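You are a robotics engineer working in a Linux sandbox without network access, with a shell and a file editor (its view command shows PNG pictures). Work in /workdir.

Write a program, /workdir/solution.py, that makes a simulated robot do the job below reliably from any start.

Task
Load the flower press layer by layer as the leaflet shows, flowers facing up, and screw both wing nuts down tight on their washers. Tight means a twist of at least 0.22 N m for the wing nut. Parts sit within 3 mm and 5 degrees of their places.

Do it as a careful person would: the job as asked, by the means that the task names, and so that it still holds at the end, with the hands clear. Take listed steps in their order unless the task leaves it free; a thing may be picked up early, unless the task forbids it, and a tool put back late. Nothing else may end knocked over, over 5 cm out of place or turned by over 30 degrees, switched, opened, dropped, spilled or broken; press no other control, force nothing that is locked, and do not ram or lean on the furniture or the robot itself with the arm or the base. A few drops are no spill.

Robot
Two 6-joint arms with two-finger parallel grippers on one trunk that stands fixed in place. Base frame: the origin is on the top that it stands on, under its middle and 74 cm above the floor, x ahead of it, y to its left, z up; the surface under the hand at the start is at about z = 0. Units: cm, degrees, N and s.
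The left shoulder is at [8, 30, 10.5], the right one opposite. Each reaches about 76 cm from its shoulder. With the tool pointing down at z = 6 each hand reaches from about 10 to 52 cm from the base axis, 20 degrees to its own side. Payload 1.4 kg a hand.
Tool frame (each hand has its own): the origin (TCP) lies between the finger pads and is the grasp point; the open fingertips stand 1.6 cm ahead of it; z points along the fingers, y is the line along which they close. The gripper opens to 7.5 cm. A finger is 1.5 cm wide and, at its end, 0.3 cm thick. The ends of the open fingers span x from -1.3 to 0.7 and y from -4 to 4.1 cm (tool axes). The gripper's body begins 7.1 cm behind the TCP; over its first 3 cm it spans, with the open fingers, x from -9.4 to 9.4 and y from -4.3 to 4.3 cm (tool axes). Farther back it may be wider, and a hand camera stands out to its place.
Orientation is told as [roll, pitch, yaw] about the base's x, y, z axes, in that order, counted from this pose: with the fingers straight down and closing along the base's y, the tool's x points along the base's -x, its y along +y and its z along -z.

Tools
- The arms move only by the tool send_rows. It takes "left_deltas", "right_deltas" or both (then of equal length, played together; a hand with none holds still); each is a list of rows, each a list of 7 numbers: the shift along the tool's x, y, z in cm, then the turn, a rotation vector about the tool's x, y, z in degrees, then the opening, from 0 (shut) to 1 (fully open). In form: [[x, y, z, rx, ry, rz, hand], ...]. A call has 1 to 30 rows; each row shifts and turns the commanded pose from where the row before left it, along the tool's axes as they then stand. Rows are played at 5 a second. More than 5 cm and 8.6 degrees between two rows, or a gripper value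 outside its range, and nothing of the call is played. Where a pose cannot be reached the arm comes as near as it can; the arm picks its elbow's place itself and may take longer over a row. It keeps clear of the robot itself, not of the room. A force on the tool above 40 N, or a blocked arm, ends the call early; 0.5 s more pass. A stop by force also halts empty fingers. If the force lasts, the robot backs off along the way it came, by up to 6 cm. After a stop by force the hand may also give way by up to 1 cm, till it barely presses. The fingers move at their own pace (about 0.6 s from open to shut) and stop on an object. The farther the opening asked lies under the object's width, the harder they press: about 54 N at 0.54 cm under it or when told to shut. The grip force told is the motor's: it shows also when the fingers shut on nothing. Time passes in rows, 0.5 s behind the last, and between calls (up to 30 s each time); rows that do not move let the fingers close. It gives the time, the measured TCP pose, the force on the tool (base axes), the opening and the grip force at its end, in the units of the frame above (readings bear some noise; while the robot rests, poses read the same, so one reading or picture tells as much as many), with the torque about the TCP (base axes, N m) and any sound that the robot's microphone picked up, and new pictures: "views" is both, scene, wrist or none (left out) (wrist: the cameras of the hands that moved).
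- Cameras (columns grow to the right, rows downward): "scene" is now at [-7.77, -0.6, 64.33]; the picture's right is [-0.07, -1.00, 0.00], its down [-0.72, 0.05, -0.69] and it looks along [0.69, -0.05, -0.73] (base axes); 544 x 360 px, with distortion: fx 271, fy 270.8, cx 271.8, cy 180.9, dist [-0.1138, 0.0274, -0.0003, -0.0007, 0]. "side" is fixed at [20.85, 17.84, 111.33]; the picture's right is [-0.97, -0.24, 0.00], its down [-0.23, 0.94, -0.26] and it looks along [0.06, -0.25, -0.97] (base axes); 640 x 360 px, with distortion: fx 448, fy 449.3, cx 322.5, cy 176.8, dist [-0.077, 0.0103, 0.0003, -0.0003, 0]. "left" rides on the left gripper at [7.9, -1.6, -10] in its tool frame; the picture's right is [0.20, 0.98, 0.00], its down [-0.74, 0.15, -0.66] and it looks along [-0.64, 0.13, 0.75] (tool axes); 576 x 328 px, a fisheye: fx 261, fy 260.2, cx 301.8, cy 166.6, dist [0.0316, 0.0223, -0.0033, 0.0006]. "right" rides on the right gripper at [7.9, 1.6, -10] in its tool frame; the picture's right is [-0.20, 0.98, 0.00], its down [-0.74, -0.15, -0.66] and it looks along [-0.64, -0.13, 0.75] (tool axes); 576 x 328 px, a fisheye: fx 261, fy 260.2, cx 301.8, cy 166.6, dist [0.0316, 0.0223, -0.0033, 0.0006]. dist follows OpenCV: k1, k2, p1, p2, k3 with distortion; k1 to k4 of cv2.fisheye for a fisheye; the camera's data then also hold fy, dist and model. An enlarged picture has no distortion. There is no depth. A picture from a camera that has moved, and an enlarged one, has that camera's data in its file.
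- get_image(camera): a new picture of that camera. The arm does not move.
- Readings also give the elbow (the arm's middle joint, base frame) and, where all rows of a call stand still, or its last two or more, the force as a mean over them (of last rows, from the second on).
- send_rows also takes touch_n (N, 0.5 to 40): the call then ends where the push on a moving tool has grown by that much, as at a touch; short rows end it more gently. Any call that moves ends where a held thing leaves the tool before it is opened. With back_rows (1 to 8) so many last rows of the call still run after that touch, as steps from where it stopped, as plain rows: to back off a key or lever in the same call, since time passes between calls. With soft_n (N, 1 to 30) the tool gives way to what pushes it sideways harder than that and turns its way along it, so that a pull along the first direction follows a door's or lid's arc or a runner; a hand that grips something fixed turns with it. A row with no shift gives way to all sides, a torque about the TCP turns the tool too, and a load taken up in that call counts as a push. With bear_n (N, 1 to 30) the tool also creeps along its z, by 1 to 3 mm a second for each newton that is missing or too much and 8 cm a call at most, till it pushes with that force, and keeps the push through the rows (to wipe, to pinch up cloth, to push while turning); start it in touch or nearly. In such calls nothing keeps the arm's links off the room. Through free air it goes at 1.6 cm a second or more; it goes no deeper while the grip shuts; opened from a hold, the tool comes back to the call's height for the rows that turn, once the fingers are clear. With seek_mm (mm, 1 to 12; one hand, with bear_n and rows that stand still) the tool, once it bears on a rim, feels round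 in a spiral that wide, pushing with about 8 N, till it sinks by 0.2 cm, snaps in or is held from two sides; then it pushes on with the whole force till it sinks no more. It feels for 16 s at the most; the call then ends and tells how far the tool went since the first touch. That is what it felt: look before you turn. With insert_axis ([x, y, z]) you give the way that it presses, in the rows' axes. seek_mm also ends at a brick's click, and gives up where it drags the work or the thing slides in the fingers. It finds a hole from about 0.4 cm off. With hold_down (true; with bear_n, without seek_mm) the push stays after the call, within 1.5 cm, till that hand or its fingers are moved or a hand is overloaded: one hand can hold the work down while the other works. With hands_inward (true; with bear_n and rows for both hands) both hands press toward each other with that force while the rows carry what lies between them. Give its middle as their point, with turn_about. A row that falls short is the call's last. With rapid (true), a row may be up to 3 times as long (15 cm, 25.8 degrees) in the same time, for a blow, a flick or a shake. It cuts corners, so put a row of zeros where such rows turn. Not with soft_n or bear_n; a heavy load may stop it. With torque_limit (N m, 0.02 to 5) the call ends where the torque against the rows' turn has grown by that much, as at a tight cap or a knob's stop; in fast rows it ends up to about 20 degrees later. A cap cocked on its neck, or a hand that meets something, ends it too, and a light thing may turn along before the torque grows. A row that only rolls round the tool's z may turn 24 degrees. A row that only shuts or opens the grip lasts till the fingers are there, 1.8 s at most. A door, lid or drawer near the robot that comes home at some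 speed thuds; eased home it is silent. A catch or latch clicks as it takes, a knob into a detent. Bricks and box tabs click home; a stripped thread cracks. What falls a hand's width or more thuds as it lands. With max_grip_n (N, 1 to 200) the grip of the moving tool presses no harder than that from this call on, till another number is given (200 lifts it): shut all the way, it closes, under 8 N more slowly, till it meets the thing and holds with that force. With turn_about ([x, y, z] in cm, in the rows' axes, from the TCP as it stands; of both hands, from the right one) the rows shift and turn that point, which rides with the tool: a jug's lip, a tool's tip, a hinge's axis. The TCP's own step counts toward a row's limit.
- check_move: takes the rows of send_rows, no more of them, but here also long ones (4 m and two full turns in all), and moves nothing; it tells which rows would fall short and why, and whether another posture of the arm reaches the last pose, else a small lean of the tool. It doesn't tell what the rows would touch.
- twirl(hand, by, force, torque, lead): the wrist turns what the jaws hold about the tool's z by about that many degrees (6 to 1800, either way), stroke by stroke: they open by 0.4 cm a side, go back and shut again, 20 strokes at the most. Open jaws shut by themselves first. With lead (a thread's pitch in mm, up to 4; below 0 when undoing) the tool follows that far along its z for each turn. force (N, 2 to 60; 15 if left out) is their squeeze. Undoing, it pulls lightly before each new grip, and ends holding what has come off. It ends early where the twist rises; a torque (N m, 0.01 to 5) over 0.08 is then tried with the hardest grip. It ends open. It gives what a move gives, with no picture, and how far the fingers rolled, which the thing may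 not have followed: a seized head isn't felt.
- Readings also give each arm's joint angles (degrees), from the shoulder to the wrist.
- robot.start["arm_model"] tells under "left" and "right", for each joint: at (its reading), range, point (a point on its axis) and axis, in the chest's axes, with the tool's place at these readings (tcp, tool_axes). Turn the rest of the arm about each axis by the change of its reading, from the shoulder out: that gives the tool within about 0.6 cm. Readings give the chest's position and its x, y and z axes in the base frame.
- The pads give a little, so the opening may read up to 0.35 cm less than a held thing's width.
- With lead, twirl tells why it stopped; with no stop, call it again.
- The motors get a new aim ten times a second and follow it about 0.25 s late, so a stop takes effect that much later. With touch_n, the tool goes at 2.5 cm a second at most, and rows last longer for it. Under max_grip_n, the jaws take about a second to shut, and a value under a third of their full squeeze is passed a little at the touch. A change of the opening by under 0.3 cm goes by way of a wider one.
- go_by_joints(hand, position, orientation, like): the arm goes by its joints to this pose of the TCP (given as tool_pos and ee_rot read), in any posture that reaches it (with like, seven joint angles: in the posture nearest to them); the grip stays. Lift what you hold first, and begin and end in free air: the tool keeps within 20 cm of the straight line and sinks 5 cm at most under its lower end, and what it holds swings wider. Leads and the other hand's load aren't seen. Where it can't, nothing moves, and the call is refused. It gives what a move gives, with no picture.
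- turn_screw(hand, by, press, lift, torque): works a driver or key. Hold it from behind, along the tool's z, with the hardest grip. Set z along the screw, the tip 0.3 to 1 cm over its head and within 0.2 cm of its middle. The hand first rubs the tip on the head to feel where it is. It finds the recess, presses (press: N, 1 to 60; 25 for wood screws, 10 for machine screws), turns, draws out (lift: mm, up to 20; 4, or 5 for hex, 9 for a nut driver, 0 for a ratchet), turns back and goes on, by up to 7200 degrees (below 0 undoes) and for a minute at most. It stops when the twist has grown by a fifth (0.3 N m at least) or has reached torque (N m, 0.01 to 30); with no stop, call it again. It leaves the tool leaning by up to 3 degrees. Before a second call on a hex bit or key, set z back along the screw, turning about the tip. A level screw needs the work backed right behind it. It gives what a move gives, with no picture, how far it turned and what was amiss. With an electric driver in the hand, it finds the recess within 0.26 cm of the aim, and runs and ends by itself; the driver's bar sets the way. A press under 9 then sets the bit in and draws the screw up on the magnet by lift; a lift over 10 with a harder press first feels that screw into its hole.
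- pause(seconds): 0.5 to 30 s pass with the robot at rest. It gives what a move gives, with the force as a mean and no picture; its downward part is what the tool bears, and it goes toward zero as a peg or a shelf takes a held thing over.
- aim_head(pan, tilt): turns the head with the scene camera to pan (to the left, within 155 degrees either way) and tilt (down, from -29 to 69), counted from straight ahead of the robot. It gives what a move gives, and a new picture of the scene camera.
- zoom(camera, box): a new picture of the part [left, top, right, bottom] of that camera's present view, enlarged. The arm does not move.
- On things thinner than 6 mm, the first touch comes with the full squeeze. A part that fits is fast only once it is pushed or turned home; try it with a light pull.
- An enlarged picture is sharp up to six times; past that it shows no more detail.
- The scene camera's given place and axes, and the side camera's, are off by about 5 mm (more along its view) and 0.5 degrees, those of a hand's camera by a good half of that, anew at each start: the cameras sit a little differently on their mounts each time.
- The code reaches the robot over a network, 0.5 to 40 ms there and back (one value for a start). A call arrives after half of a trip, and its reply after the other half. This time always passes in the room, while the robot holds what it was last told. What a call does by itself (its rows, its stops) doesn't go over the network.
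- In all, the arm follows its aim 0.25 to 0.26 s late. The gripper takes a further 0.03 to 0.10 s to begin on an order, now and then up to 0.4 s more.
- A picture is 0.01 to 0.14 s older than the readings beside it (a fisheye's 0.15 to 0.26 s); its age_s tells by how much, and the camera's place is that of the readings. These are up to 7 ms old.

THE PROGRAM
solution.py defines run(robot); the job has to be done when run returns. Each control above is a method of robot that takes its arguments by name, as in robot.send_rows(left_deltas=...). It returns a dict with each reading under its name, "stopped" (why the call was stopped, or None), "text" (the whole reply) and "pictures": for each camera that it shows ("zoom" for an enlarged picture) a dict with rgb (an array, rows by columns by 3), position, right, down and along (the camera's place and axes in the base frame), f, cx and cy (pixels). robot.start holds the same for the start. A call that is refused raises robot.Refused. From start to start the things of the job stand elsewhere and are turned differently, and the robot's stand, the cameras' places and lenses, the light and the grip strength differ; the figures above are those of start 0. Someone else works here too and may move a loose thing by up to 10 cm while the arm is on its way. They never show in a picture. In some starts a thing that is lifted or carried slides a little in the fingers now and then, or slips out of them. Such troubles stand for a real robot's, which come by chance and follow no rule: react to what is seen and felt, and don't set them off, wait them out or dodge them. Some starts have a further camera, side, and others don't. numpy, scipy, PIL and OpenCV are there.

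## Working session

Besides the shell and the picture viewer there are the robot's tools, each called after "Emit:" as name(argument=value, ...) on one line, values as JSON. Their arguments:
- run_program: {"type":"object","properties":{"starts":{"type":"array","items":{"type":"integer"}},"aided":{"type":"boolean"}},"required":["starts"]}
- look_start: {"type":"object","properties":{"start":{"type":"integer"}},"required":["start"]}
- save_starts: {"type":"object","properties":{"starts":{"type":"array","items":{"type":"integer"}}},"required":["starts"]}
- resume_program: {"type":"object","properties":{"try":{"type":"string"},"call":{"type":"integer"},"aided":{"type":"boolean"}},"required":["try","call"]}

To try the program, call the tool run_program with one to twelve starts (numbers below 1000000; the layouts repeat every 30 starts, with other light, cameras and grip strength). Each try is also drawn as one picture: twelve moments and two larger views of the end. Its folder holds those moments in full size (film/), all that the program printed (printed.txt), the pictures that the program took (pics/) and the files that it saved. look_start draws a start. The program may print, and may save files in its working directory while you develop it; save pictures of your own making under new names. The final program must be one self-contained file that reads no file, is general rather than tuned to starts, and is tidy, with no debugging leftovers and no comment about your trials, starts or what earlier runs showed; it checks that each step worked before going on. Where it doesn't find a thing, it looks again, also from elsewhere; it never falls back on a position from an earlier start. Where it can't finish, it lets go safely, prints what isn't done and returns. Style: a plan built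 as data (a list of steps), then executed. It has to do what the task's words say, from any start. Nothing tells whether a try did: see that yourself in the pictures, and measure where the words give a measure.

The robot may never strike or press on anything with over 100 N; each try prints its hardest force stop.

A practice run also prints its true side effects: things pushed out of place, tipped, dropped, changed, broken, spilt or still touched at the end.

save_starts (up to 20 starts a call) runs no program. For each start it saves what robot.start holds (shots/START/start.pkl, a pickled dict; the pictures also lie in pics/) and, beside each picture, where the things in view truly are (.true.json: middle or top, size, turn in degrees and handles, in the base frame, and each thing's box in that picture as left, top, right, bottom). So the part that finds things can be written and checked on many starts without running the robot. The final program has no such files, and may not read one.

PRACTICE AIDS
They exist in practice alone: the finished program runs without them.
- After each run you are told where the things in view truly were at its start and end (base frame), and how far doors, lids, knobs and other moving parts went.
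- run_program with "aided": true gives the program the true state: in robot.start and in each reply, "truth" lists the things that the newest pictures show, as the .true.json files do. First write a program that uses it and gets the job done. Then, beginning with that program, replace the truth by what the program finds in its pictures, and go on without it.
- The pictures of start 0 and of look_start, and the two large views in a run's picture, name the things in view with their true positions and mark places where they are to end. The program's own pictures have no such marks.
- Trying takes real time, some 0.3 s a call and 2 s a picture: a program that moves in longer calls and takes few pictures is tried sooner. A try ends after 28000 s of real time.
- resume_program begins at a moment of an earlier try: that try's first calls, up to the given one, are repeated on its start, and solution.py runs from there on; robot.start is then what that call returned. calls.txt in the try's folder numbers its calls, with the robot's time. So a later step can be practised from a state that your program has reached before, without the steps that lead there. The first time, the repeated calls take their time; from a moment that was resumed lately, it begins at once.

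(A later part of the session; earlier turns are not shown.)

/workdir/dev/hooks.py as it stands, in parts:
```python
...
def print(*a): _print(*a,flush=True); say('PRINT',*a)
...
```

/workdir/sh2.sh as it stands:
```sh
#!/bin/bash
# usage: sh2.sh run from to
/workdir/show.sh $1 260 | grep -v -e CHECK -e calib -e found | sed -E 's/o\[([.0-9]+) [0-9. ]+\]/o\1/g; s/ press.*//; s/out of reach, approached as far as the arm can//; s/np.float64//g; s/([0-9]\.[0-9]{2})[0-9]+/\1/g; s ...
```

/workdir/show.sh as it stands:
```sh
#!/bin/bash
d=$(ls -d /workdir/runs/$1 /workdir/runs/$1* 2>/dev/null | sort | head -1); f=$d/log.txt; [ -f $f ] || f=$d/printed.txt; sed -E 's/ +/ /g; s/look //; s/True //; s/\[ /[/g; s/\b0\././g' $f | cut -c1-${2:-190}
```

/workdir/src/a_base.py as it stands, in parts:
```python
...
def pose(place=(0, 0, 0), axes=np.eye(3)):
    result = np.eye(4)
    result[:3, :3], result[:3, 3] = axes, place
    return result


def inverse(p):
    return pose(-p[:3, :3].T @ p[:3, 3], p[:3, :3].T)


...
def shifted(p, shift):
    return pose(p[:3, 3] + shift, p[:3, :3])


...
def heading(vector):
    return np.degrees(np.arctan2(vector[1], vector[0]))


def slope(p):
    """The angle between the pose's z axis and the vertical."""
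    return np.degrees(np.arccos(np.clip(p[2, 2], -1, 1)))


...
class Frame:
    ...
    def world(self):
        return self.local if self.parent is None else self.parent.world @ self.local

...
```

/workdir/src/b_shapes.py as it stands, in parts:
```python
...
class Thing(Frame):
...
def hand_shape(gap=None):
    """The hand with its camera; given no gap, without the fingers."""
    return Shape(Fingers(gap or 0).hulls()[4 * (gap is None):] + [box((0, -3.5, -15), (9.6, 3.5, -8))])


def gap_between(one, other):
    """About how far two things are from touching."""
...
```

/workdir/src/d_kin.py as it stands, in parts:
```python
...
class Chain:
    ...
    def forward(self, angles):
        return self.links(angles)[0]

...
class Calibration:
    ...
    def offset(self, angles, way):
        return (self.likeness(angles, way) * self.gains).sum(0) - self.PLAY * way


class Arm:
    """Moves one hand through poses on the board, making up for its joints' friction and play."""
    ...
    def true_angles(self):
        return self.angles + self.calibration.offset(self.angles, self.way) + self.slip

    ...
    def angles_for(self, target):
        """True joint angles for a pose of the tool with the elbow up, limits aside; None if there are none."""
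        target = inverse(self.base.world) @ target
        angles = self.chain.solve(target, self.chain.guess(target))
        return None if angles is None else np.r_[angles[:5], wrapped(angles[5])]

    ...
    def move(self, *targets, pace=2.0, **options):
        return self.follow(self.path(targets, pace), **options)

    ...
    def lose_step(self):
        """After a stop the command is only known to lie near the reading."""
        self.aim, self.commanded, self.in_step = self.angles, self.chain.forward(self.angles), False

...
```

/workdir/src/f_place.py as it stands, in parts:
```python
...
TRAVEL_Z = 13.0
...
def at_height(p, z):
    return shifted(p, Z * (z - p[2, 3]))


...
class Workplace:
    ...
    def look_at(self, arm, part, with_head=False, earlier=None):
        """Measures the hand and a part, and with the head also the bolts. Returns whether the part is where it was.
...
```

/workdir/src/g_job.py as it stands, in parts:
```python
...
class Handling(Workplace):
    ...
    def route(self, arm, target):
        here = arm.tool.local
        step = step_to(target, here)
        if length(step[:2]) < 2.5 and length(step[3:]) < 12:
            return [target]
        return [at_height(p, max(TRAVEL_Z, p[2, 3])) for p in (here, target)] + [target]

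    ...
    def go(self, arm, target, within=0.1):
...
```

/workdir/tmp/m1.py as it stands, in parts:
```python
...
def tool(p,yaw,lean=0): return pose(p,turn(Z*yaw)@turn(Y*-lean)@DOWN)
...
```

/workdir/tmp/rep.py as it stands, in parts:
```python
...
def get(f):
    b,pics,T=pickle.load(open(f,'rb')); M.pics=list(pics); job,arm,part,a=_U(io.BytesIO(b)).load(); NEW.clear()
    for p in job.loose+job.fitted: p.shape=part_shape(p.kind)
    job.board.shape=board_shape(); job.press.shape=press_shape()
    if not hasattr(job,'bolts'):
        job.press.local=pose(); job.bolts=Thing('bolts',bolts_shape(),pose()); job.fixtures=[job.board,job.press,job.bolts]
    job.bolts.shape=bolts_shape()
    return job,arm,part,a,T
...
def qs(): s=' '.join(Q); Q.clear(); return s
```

View /workdir/tmp/v.jpg

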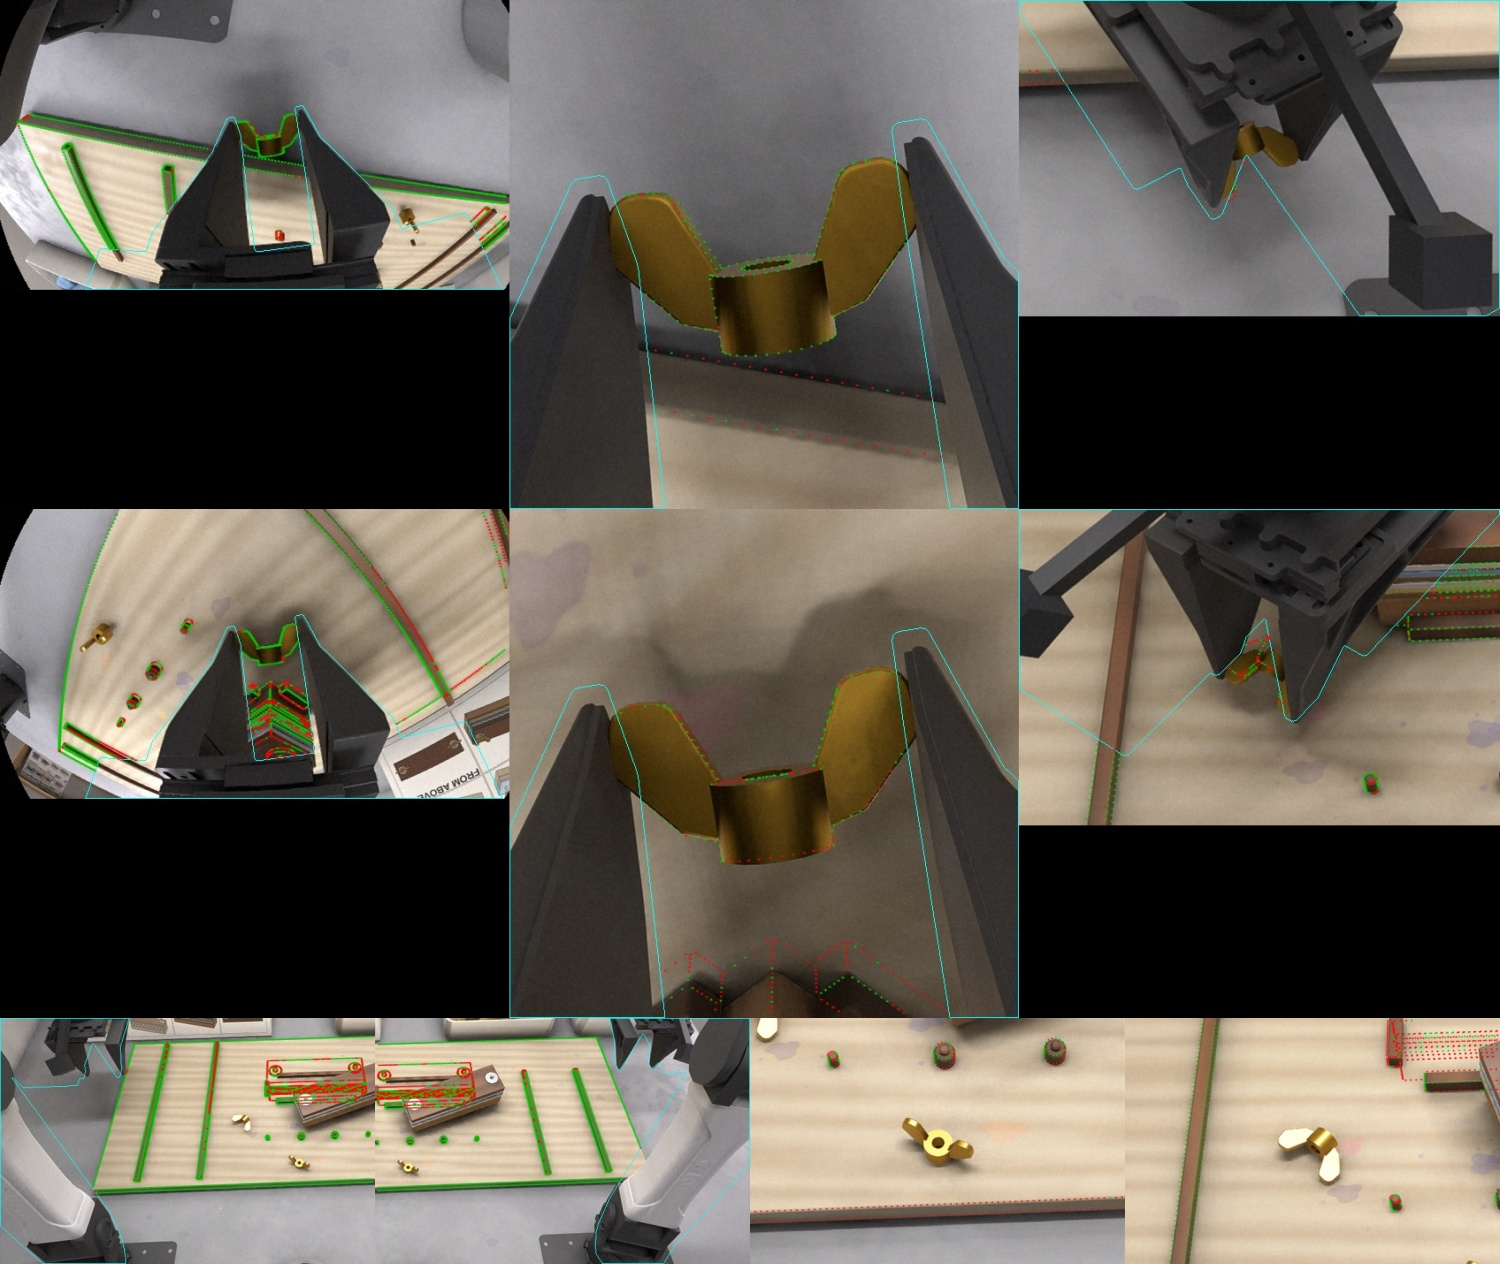

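```bash
cd /workdir/runs/029_start7; ls film; grep -a -E '^\[(34[0-9]|35[0-9])\]' log.txt | cut -c1-250; cat /workdir/tmp/lib.py | head -40; cat /workdir/tmp/rep.py
```

```text
00_0s.png
01_23s.png
02_63s.png
03_93s.png
04_143s.png
05_178s.png
06_254s.png
07_325s.png
08_453s.png
09_561s.png
10_735s.png
11_789s.png
[340] rest [-7.   13.    2.92] 115.71 r [-8.08 13.8   3.39] lean 5 j[53. 50. 55. 75. 85. 89.]
[345] look r nut True o[  0.47 695.83] o[  0.61 741.31] m0.58 m0.62 o[   0.59 1269.69] tool [ 0.92 -0.4   0.28 -0.47 -1.44 -0.22] part [-5.9  12.47  5.37] tilt 124.55 bolt [ 7.82 -3.13] err [ 0.19 -0.19  0.46] press [-0.    0.02  0.08]
[348] STOPPED send_rows stopped in row 10 (right hand): the held thing left the tool; the commanded pose is now the measured one
[348] PRINT screw_on nut: the nut is no longer held as it was
[353]   mv r [-25.11 -13.58   2.07] 24 F [-0.3  1.   8.4] T 0.0 gap 0.0
[354] grip (np.float64(5.439999999999985),) 5.45 0.0
import pickle,json,glob,time,sys
for f in sorted(glob.glob('/workdir/src/*.py')): exec(compile(open(f).read(),f,'exec'))
np.set_printoptions(precision=2,suppress=True,linewidth=200)
def rpy(r,p,y): return turn(Z*y)@turn(Y*p)@turn(X*r)@DOWN
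def overlay(view,things,others=(),sc=2,gamma=1,mask=True):
    im=cv2.resize((255*(view.image/255)**gamma).astype(np.uint8),None,fx=sc,fy=sc,interpolation=cv2.INTER_CUBIC)
    if mask:
        cs,_=cv2.findContours(cv2.resize(view.mask,None,fx=sc,fy=sc,interpolation=cv2.INTER_NEAREST),cv2.RETR_LIST,cv2.CHAIN_APPROX_SIMPLE); cv2.drawContours(im,cs,-1,(0,255,255),1)
    for t in traces_of([view],things,others):
        t.snap(2); good=(np.abs(t.misses())<1)&(t.trust>0)
        for u,g in zip((t.at+.5)*sc-.5,good): cv2.circle(im,(int(u[0]*16),int(u[1]*16)),14,(0,200,0) if g else (255,0,0),-1,cv2.LINE_AA,4)
    return im
def sheet(ims,cols,out='/workdir/tmp/a.png'):
    h=max(i.shape[0] for i in ims); w=max(i.shape[1] for i in ims); M=np.zeros(((len(ims)+cols-1)//cols*h,cols*w,3),np.uint8)
    for k,i in enumerate(ims): M[k//cols*h:k//cols*h+i.shape[0],k%cols*w:k%cols*w+i.shape[1]]=i
    cv2.imwrite(out,M[...,::-1])
exec(open('/workdir/tmp/lib.py').read())
import io
NM={'press card':'card','yellow flower sheet':'yellow sheet','blue flower sheet':'blue sheet','white blotter':'blotter','press plate':'plate','press washer':'washer','wing nut':'nut'}
class Mock:
    def nxt(s,**k):
        p=s.pics.pop(0); return {'pictures':{k:{**v,'rgb':cv2.imdecode(v['rgb'],1)} for k,v in p.items()}}
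    get_image=zoom=nxt
M=Mock()
class _U(pickle.Unpickler):
    def persistent_load(s,i): return M if i=='rob' else None if i=='big' else globals()[i]
NEW=[]; _vi=View.__init__
def _init(s,*a): _vi(s,*a); NEW.append(s)
View.__init__=_init
def get(f):
    b,pics,T=pickle.load(open(f,'rb')); M.pics=list(pics); job,arm,part,a=_U(io.BytesIO(b)).load(); NEW.clear()
    for p in job.loose+job.fitted: p.shape=part_shape(p.kind)
    job.board.shape=board_shape(); job.press.shape=press_shape()
    if not hasattr(job,'bolts'):
        job.press.local=pose(); job.bolts=Thing('bolts',bolts_shape(),pose()); job.fixtures=[job.board,job.press,job.bolts]
    job.bolts.shape=bolts_shape()
    return job,arm,part,a,T
def terr(job,p,T): return min([p.middle+job.c-t['centre'] for t in T if NM.get(t['name'])==p.kind] or [np.full(3,9.)],key=length)
Q=[]
for _n in ('overall','pin_down','match_nut'):
    def _mk(f,n):
        def g(*a,**k): r=f(*a,**k); Q.append(n[0]+str(np.round(r if n!='overall' else r[0],2))); return r
        return g
    globals()[_n]=_mk(globals()[_n],_n)
def qs(): s=' '.join(Q); Q.clear(); return s
```

```bash
cd /workdir/tmp; cat > q1.py <<'EOF'
exec(open('/workdir/tmp/rep.py').read())
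job,arm,part,a,T=get('/workdir/runs/029_start7/look0345.pkl')
pre=arm.tool.local.copy(); loc=part.local.copy()
job.look_at(arm,part,*a); print(qs())
def cl(tool,gap=3.9):
    h=Thing('h',hand_shape(gap),tool)
    return {t.kind:round(gap_between(h,t),2) for t in job.things if t is not part and gap_between(h,t)<2.9}
print('pre',pre[:3,3],heading(pre[:3,1])-90,cl(pre)); print('post',arm.tool.place,cl(arm.tool.local))
for dz in (1,2,2.5,3): print(dz,cl(shifted(pre,-dz*Z)),cl(shifted(arm.tool.local,-dz*Z)))
print(arm.true_angles(),arm.angles)
T2=[t for t in T if t['name'] in('press base','wing nut','press plate')]
print([(t['name'],t['centre']) for t in T2])
for f in ('0339','0371'):
    T=get(f'/workdir/runs/029_start7/look{f}.pkl')[4]; print([(t['name'],t['centre']) for t in T if t['name'] in('press base','wing nut','press plate')])
EOF
python3 q1.py; python3 -c "
import cv2;im=cv2.imread('/workdir/runs/029_start7/film/09_561s.png');print(im.shape)"
```

```text
o0.49 o0.55 m0.66 o0.57
pre [-7.99 13.8   5.65] -35.663448859922894 {'board': np.float64(2.22), 'blue sheet': np.float64(2.73), 'blotter': np.float64(2.55), 'plate': np.float64(2.04), 'washer': np.float64(2.84)}
post [-7.05 13.34  6.12] {'board': np.float64(2.71), 'blotter': np.float64(2.36), 'card': np.float64(2.7), 'blue sheet': np.float64(2.53), 'plate': np.float64(1.82), 'washer': np.float64(2.7)}
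1 {'board': np.float64(1.22), 'bolts': np.float64(2.18), 'yellow sheet': np.float64(2.79), 'blotter': np.float64(2.17), 'card': np.float64(2.46), 'blue sheet': np.float64(2.34), 'plate': np.float64(1.61), 'washer': np.float64(2.35)} {'board': np.float64(1.71), 'press': np.float64(2.84), 'card': np.float64(2.23), 'yellow sheet': np.float64(2.54), 'blotter': np.float64(1.97), 'blue sheet': np.float64(2.11), 'plate': np.float64(1.47), 'washer': np.float64(2.26)}
2 {'board': np.float64(0.22), 'press': np.float64(2.69), 'bolts': np.float64(1.18), 'card': np.float64(1.97), 'yellow sheet': np.float64(2.32), 'blotter': np.float64(1.7), 'blue sheet': np.float64(1.85), 'plate': np.float64(1.22), 'washer': np.float64(1.87)} {'board': np.float64(0.71), 'press': np.float64(2.49), 'bolts': np.float64(2.09), 'card': np.float64(1.79), 'yellow sheet': np.float64(2.14), 'blotter': np.float64(1.5), 'blue sheet': np.float64(1.64), 'plate': np.float64(1.04), 'washer': np.float64(1.8)}
2.5 {'board': np.float64(-0.28), 'press': np.float64(2.45), 'bolts': np.float64(0.69), 'card': np.float64(1.81), 'yellow sheet': np.float64(2.14), 'blotter': np.float64(1.51), 'blue sheet': np.float64(1.69), 'plate': np.float64(0.95), 'washer': np.float64(1.48)} {'board': np.float64(0.21), 'press': np.float64(2.22), 'bolts': np.float64(1.6), 'card': np.float64(1.6), 'yellow sheet': np.float64(1.92), 'blotter': np.float64(1.34), 'blue sheet': np.float64(1.49), 'plate': np.float64(0.83), 'washer': np.float64(1.58)}
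3 {'board': np.float64(-0.78), 'press': np.float64(2.29), 'bolts': np.float64(0.21), 'card': np.float64(1.58), 'yellow sheet': np.float64(1.94), 'blotter': np.float64(1.22), 'blue sheet': np.float64(1.4), 'plate': np.float64(0.72), 'washer': np.float64(1.01)} {'board': np.float64(-0.29), 'press': np.float64(2.06), 'bolts': np.float64(1.1), 'card': np.float64(1.44), 'yellow sheet': np.float64(1.76), 'blotter': np.float64(1.09), 'blue sheet': np.float64(1.27), 'plate': np.float64(0.57), 'washer': np.float64(1.32)}
[52.42 53.31 42.07 85.56 87.49 88.06] [51.46 50.3  48.69 81.87 83.92 88.38]
[('press plate', [37.5, -2.9, 6.7]), ('wing nut', [21.0, 0.5, 2.9]), ('wing nut', [30.7, 10.2, 4.3]), ('press base', [37.5, -2.9, 5.1])]
[('press plate', [37.5, -2.9, 6.7]), ('wing nut', [21.0, 0.5, 2.9]), ('wing nut', [13.4, -16.3, 3.7]), ('press base', [37.5, -2.9, 5.1])]
[('press plate', [32.9, -8.0, 7.5]), ('wing nut', [21.0, 0.5, 2.9]), ('wing nut', [29.9, 10.6, 2.5]), ('press base', [33.2, -8.0, 5.9])]
(400, 640, 3)
```

View /workdir/runs/029_start7/film/09_561s.png

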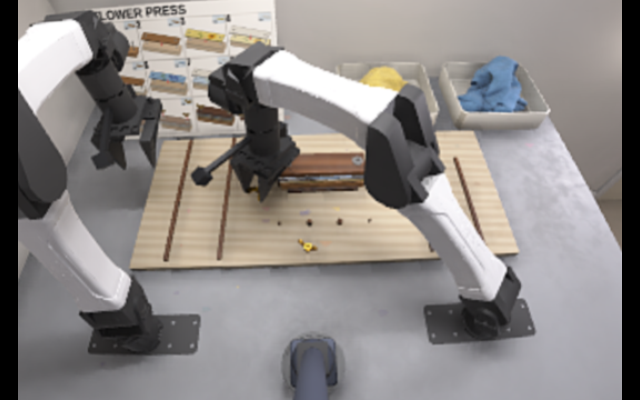

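```bash
cd /workdir/tmp; cat >> q1.py <<'EOF'
print('shut')
for dz in (1,1.5,2,2.5,3): print(dz,cl(shifted(pre,-dz*Z),0.1),cl(shifted(pre,-dz*Z),5.7))
EOF
python3 q1.py | sed -n '/shut/,$p' | sed 's/np.float64//g'; ls -la ../runs/029_start7 | grep -v -e jpg -e pkl; cd ..; for s in 1 3 12 24 14 21; do echo "== $s"; ./sh2.sh 029_start$s | grep -a -e PRINT -e STOPPED -e rest -e TEXT -e "STEP screw" -e "STEP tigh" | grep -v "torque grew" | cut -c1-150; done
```

```text
shut
1 {'board': (1.24), 'press': (2.76), 'bolts': (2.18), 'card': (2.16), 'yellow sheet': (2.46), 'blotter': (1.94), 'blue sheet': (1.92), 'plate': (1.46), 'washer': (2.24)} {'board': (1.2), 'bolts': (2.18), 'card': (2.76), 'blue sheet': (2.58), 'blotter': (2.4), 'plate': (1.9), 'washer': (2.59)}
1.5 {'board': (0.74), 'press': (2.54), 'bolts': (1.68), 'card': (2.01), 'yellow sheet': (2.29), 'blotter': (1.75), 'blue sheet': (1.81), 'plate': (1.29), 'washer': (1.99)} {'board': (0.7), 'bolts': (1.68), 'yellow sheet': (2.83), 'blotter': (2.23), 'card': (2.5), 'blue sheet': (2.37), 'plate': (1.74), 'washer': (2.38)}
2 {'board': (0.24), 'press': (2.42), 'bolts': (1.18), 'card': (1.82), 'yellow sheet': (2.08), 'blotter': (1.57), 'blue sheet': (1.59), 'plate': (1.12), 'washer': (1.75)} {'board': (0.2), 'bolts': (1.18), 'card': (2.34), 'yellow sheet': (2.66), 'blotter': (2.02), 'blue sheet': (2.2), 'plate': (1.46), 'washer': (1.97)}
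2.5 {'board': (-0.26), 'press': (2.2), 'bolts': (0.69), 'card': (1.64), 'yellow sheet': (1.94), 'blotter': (1.41), 'blue sheet': (1.45), 'plate': (0.92), 'washer': (1.48)} {'board': (-0.3), 'press': (2.81), 'bolts': (0.69), 'card': (2.09), 'yellow sheet': (2.46), 'blotter': (1.74), 'blue sheet': (1.91), 'plate': (1.24), 'washer': (1.48)}
3 {'board': (-0.76), 'press': (2.08), 'bolts': (0.21), 'card': (1.48), 'yellow sheet': (1.72), 'blotter': (1.19), 'blue sheet': (1.25), 'plate': (0.53), 'washer': (1.01)} {'board': (-0.8), 'press': (2.54), 'bolts': (0.21), 'card': (1.85), 'yellow sheet': (2.18), 'blotter': (1.57), 'blue sheet': (1.71), 'plate': (1.01), 'washer': (1.01)}
total 197180
drwxr-xr-x  4 agent agent   12288 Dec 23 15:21 .
drwxr-xr-x 65 agent agent    4096 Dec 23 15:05 ..
-rw-r--r--  1 agent agent    9711 Jan  1  1970 calls.txt
drwxr-xr-x  2 agent agent    4096 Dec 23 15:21 film
-rw-r--r--  1 agent agent 1557277 Jan  1  1970 film.png
-rw-r--r--  1 agent agent   23882 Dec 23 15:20 log.txt
drwxr-xr-x  2 agent agent   20480 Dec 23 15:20 pics
-rw-r--r--  1 agent agent     351 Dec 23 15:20 printed.txt
-rw-r--r--  1 agent agent   95944 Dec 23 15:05 solution.py
== 1
[285] STEP screw_on nut clock 435.5 493.7
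[471] STEP screw_on nut clock 859.0 500.0
[502] rest [-7. -13. 2.83] 108.15 r [-7.3 -13.89 3.59] lean 0 j[18. -1. 126. 55. 90. 108.]
[535] rest [-7. -13. 2.01] 16.0 r [-7.13 -13.43 3.85] lean 38 j[-2. -5. 146. 30. 53. 104.]
[556] PRINT screw_on nut: the nut is not where it was
[693] STEP tighten nut clock 1007.1 1317.0
[722] STEP tighten nut clock 1365.0 1326.3
[749] STEP tighten nut clock 1369.6 1409.8
[767] PRINT DONE 767 2106
== 3
[348] STEP screw_on nut clock 537.2 589.4
[368] rest [-7. 13. 2.55] 89.09 l [-8.26 14.11 3.37] lean 0 j[40. 18. 105. 57. 90. -3.]
[399] rest [-7. 13. 2.01] 16.0 l [-7.48 12.88 3.71] lean 38 j[67. 7. 134. 34. 127. -99.]
[400] STOPPED send_rows stopped in row 17 (left hand): the held thing left the tool; the commanded pose is now the measured one
[400] TEXT heard: thud
[400] PRINT screw_on nut: the nut is no longer held as it was
[437] rest [-7. 13. 2.85] 110.52 l [-7.98 13.83 3.54] lean 20 j[40. 1. 124. 35. 89. -1.]
[468] rest [-15.5 6. 2.11] 24.0 l [-15.94 6.06 3.84] lean 43 j[89. 11. 133. 35. 133. -95.]
[620] STEP screw_on nut clock 1127.3 689.0
[758] STEP tighten nut clock 1133.8 1457.8
[785] STEP tighten nut clock 1501.8 1466.0
[811] STEP tighten nut clock 1506.4 1545.0
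[828] PRINT DONE 828 2255
== 12
[329] STEP screw_on nut clock 523.6 563.8
[347] rest [-7. 13. 2.94] 115.09 l [-8.08 13.98 3.39] lean 0 j[41. 19. 103. 58. 90. -4.]
[378] rest [-15.5 6. 2.11] 24.0 l [-15.99 6.01 3.93] lean 46 j[90. 14. 130. 35. 136. -90.]
[604] STEP screw_on nut clock 1075.8 570.0
[739] STEP tighten nut clock 1082.7 1372.1
[772] STEP tighten nut clock 1425.9 1379.3
[798] STEP tighten nut clock 1430.5 1467.5
[820] PRINT DONE 820 2151
== 24
[326] STEP screw_on nut clock 503.4 551.2
[468] TEXT left hand : row 1 (row 1: the arm can't take that pose from this posture; short by .0 cm and 3.0 degrees)
[472] STEP screw_on nut clock 866.4 556.8
[481] PRINT screw_on nut: the nut is not where it was
[516] rest [-7. -13. 1.8] .0 r [-7.07 -12.83 3.57] lean 14 j[46. 11. 117. 56. 103. -73.]
[649] STEP tighten nut clock 887.3 1248.2
[678] STEP tighten nut clock 1297.4 1255.3
[705] STEP tighten nut clock 1302.0 1340.3
[722] PRINT DONE 722 1932
== 14
[268] STEP screw_on nut clock 408.6 452.8
[396] STEP screw_on nut clock 735.5 458.4
[408] PRINT screw_on nut: the nut is on a bolt and must not be lifted
[420] PRINT screw_on nut: the nut is on a bolt and must not be lifted
[638] STEP tighten nut clock 779.1 1197.7
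[663] STEP tighten nut clock 1237.9 1205.1
[689] STEP tighten nut clock 1242.5 1280.3
[705] PRINT DONE 705 1931
== 21
[269] STEP screw_on nut clock 417.7 452.4
[395] STEP screw_on nut clock 748.3 458.2
[549] STEP tighten nut clock 755.6 1091.0
[577] STEP tighten nut clock 1136.9 1097.9
[601] STEP tighten nut clock 1141.5 1174.4
[618] PRINT DONE 618 1674
```

```bash
cd /workdir/tmp; cat > q2.py <<'EOF'
exec(open('/workdir/tmp/rep.py').read())
job,arm,part,a,T=get('/workdir/runs/029_start7/look0345.pkl')
pre=arm.tool.local.copy()
print('cal off',arm.calibration.offset(arm.angles,arm.way),arm.slip,'n',len(arm.calibration.angles)); print(arm.calibration.angles[-6:]); print(arm.calibration.errors[-6:])
job.look_at(arm,part,*a); print(qs())
print('cal off',arm.calibration.offset(arm.angles,arm.way),arm.slip); print(arm.calibration.errors[-1:])
off=arm.true_angles()-arm.angles
def cl(tool,gap=3.9):
    h=Thing('h',hand_shape(gap),tool)
    return round(min(gap_between(h,t) for t in [job.press,job.bolts]+job.fitted),2)
def send(s,aims,**k):
    last=None
    for aim in aims:
        if last is not None and np.abs(aim-last).max()<1e-6: continue
        last=aim; ang=aim-np.where(s.way>0,s.lag[1],s.lag[0])
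        t=s.base.world@s.chain.forward(ang+off); print('   ',aim.round(1),t[:3,3],'lean',round(180-slope(t)),cl(t))
    s.aim=aim; s.angles=ang; s.tool.local=s.base.world@s.chain.forward(s.true_angles()); s.reply={'stopped':None}; print('--'); return s.reply
Arm.send=send
rest=pose([-7,13,2.92],arm.tool.local[:3,:3]@part.local[:3,:3])
rest=pose([-7,13,2.92],pre[:3,:3]@get('/workdir/runs/029_start7/look0345.pkl')[2].local[:3,:3])
tgt=shifted(rest,.8*Z)@inverse(part.local); print(tgt[:3,3],180-slope(tgt),arm.angles_for(tgt))
job.go(arm,tgt,.2)
arm.lose_step(); arm.move(at_height(arm.tool.local,TRAVEL_Z))
arm.move(*job.route(arm,shifted(job.grasp.tool,2*Z)),pace=2.5)
EOF
python3 q2.py 2>&1 | cut -c1-130 | head -90
```

```text
cal off [ 1.39  1.64 -2.51  0.89  1.21  0.33] [-0. -0.  0. -0.  0. -0.] n 30
[[ 24.51  26.24  77.11  77.76  87.42  70.79]
 [ 25.07  26.47  78.96  75.64  88.15  70.64]
 [ 24.15  26.96  72.48  82.09  86.62  70.09]
 [ 50.08 -12.3  133.84  63.08  86.02  30.28]
 [ 51.12  -9.78 137.47  57.2   86.24  29.11]
 [ 51.44 -12.44 133.99  62.21  85.81  28.39]]
[[ 0.79  2.   -2.76  1.2   1.2  -0.13]
 [ 0.92  1.66 -2.51  1.11  1.14 -0.23]
 [ 0.79  1.89 -2.81  1.08  1.25 -0.12]
 [ 1.84  1.27 -1.69  0.08  1.19  0.5 ]
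 [ 2.43  1.64 -2.06  0.26  1.18  1.23]
 [ 1.48  0.86 -1.11 -0.33  1.26 -0.15]]
o0.49 o0.55 m0.66 o0.57
cal off [ 1.39  1.64 -2.51  0.89  1.21  0.33] [-0.43  1.37 -4.12  2.8   2.36 -0.65]
[[ 1.48  0.86 -1.11 -0.33  1.26 -0.15]]
[-8.09 13.8   4.2 ] 4.890797187259437 [52.96 51.11 50.98 78.56 85.15 88.5 ]
    [52.8 46.8 54.5 77.8 80.9 89.5] [-8.41 14.02  5.74] lean 5 2.3
--
    [53.5 50.1 51.7 80.1 83.9 90.7] [-8.76 14.07  4.06] lean 4 2.11
    [52.  47.  56.1 76.4 81.6 88.7] [-8.17 13.87  4.84] lean 4 1.9
    [51.7 46.5 58.4 74.2 81.  88.2] [-8.04 13.84  4.28] lean 5 1.48
--
    [51.4 46.1 56.9 77.2 81.9 90.3] [-7.68 12.7   4.28] lean 4 1.42
    [51.4 44.8 54.6 77.9 81.9 92. ] [-7.19 13.34  6.23] lean 4 2.06
    [51.4 42.9 54.1 79.2 81.9 94.6] [-7.2  13.32  8.  ] lean 4 2.89
    [51.4 41.3 53.  80.8 81.9 97.3] [-7.19 13.29  9.76] lean 5 3.0
    [ 51.4  39.9  51.4  82.6  81.9 100. ] [-7.17 13.25 11.52] lean 5 3.0
    [ 52.7  39.2  50.   84.   81.9 101.9] [-8.07 13.75 12.75] lean 6 3.0
    [ 52.7  38.8  49.4  84.5  81.9 102.8] [-8.07 13.74 13.27] lean 6 3.0
--
    [ 52.4  39.5  47.3  86.   83.1 102.5] [-8.05 13.56 16.67] lean 9 3.0
    [51.2 36.9 53.7 83.  83.1 98.8] [-7.8  12.34 15.8 ] lean 9 3.0
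    [51.1 33.4 59.3 81.3 84.9 95.4] [-8.21 10.91 15.65] lean 7 3.0
    [51.  28.2 67.2 79.1 85.  89.7] [-9.58  8.99 15.66] lean 7 3.0
    [50.9 23.6 74.  77.7 85.1 84. ] [-10.92   7.04  15.66] lean 6 3.0
    [50.8 19.3 80.  76.7 85.3 78.3] [-12.25   5.06  15.64] lean 5 3.0
    [50.7 15.2 85.4 76.  85.4 72.7] [-13.57   3.04  15.62] lean 5 3.0
    [50.6 11.3 90.5 75.7 85.6 67. ] [-14.87   1.    15.59] lean 4 3.0
    [50.5  7.4 95.2 75.7 85.8 61.4] [-16.16  -1.06  15.55] lean 3 3.0
    [50.5  3.6 99.6 77.3 86.  55.8] [-17.82  -3.61  15.56] lean 1 3.0
    [ 51.7  -0.3 103.8  77.8  86.2  50.2] [-19.55  -5.45  15.53] lean 1 3.0
    [ 51.7  -4.2 107.8  78.5  86.4  44.7] [-20.79  -7.58  15.5 ] lean 1 3.0
    [ 51.9  -8.1 111.7  79.4  86.6  39.3] [-22.03  -9.72  15.48] lean 2 3.0
    [ 52.2 -12.1 115.3  80.7  86.8  34. ] [-23.29 -11.86  15.47] lean 3 3.0
    [ 52.5 -15.  117.7  81.8  86.9  30.4] [-24.17 -13.37  15.47] lean 3 3.0
    [ 52.6 -16.3 118.7  82.3  87.   28.9] [-24.55 -14.01  15.47] lean 4 3.0
    [ 52.6 -16.3 120.8  78.7  87.   28.9] [-24.12 -13.46  14.41] lean 2 3.0
    [ 52.5 -13.5 123.9  75.5  87.   28.8] [-23.95 -13.27  12.36] lean 5 3.0
    [ 52.3 -12.8 128.7  70.   87.   28.6] [-23.83 -13.2    9.99] lean 5 3.0
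    [ 52.  -11.7 133.4  64.2  87.1  28.3] [-23.67 -13.2    7.58] lean 5 3.0
    [ 51.7 -10.7 136.5  59.9  87.1  27.9] [-23.55 -13.23   5.87] lean 5 3.0
    [ 51.6 -10.2 137.8  58.1  87.1  27.7] [-23.49 -13.25   5.14] lean 5 3.0
--
```

```bash
cd /workdir; ./show.sh 029_start7 300 | grep -a found; ./show.sh 029_start14 260| sed -n '/^\[396\]/,/^\[450\]/p'; cd runs; python3 -c "
import cv2,numpy as np,glob
f=lambda im:cv2.resize(im,(1500,int(im.shape[0]*1500/im.shape[1])),interpolation=cv2.INTER_AREA)
n=['029_start7/o0322_find.jpg']+sorted(glob.glob('029_start14/o0*find.jpg')); print(n)
cv2.imwrite('/workdir/tmp/v.jpg',np.vstack([f(cv2.imread(x)) for x in n[:5]]))"
```

```text
[10] found p0.72 p0.67 p0.81 p0.68 p0.68 p0.85 p0.67 p1.0 p1.0 m0.91 m0.87 blot[9.63 25.53 2.6 ]0 blot[1.4 25.52 2.6 ]0 blue[-15. 25.51 2.6 ]0 card[-6.78 25.52 2.6 ]0 card[-15. -25.52 2.6 ]0 plat[-6.81 -25.51 2.6 ]0 yell[1.39 -25.53 2.6 ]0 wash[-10.98 -3.02 2.7 ]0 wash[-10.97 3. 2.7 ]0 nut[-13.65 8.
[322] found m0.85 m0.48 nut[-23.35 -13.26 1.17]116
[360] found m0.43 m0.42
[364] found o[.63 785.39] o[.62 786.46] m0.83 m0.42 nut[-16.46 3.41 1.81]1
[428] found m0.8 m0.45 nut[-3.67 6.79 6.59]3
[441] found m0.78 m0.6 nut[-3.85 6.85 6.71]6 nut[-7.98 12.95 3.8 ]145
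[454] found m0.82 m0.41 nut[-3.69 6.8 6.61]4
[467] found m0.82 m0.47 nut[-3.7 6.8 6.61]3
[396] l nut o[.92 847.05] m0.65 o[.7 1778.47] tool [.02 -.07 -.04 .02 .27 .07] part [.06 7.37 7.63] tilt .4 bolt [.08 -.87] err [.06 -.02 .01] press [.04 .01 .24]
[396] CHECKPOINT 4 t 1052.23
[396] STEP screw_on nut clock 735.5 458.4
[402] found m0.61 nut[-1.12 6.58 9.14]80
[404] grasp l [-.87 7.82 9.48] lean 9 j[36. 31. 72. 73. 82. -2.] w 3.26 gap 5.06 askew 70.76 t 1063
[404] calib m0.91 [.42 -4.25 6.68 -3.3 .84 2.44]
[408] l nut o[.78 1188.96] m0.4 m0.61 tool [.06 .07 -.05 -.27 -.09 -.21] part [.22 7.33 7.44] tilt 7.14 bolt err [.33 -.15 -.19] press 
[408] PRINT screw_on nut: the nut is on a bolt and must not be lifted
[414] found m0.61 nut[-1.13 6.58 9.14]80
[416] grasp l [-.88 7.82 9.48] lean 9 j[36. 31. 72. 73. 82. -2.] w 3.26 gap 5.06 askew 70.67 t 1081
[416] calib m0.87 [.38 -4.7 7.52 -4.01 .73 2.07]
[420] l nut o[.79 1203.14] m0.39 m0.81 tool [-.03 .02 -. -.01 . -.07] part [.17 7.37 7.6 ] tilt .32 bolt err [.17 -.02 -.03] press 
[420] PRINT screw_on nut: the nut is on a bolt and must not be lifted
[429] found m0.61 m0.05 m0.11 m0.02
[432] found o[.79 664.37] m0.76 nut[-23.98 -5.86 . ]0
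[435] grasp r [-23.96 -5.94 2.26] lean 0 j[75. 5. 124. 52. 90. -8.] w 3.94 gap 5.74 askew .83 t 1109
[435] calib m0.58 [3.47 -.71 .63 -1.07 .89 1.48]
[439] r nut o[.58 590.89] o[.58 591.04] m0.85 tool [.14 .6 -.23 -.6 -.22 -.01] part [-23.87 -5.85 . ] tilt .4 bolt err [.03 .05 -.02] press 
[443] r nut o[.68 508.18] o[.69 508.16] m0.87 tool [-.11 .02 -.01 .04 .37 -. ] part [-23.97 -5.9 . ] tilt .02 bolt err [-.07 . -.02] press 
[444] mv r [-23.86 -5.75 2.2 ] 83 F [-.3 1. .7] T .03 gap 5.68
[445] grip (0, 30) 3.86 30.7
[450] r nut o[.75 731.68] m0.91 o[.68 1363.83] tool [-.05 .07 -.17 -.02 .61 -.08] part [-.01 -7.03 9.85] tilt .95 bolt [.25 1.35] err [. -.03 .03] press [.03 .03 .21]
['029_start7/o0322_find.jpg', '029_start14/o0010_find.jpg', '029_start14/o0402_find.jpg', '029_start14/o0414_find.jpg', '029_start14/o0429_find.jpg', '029_start14/o0432_find.jpg']
```

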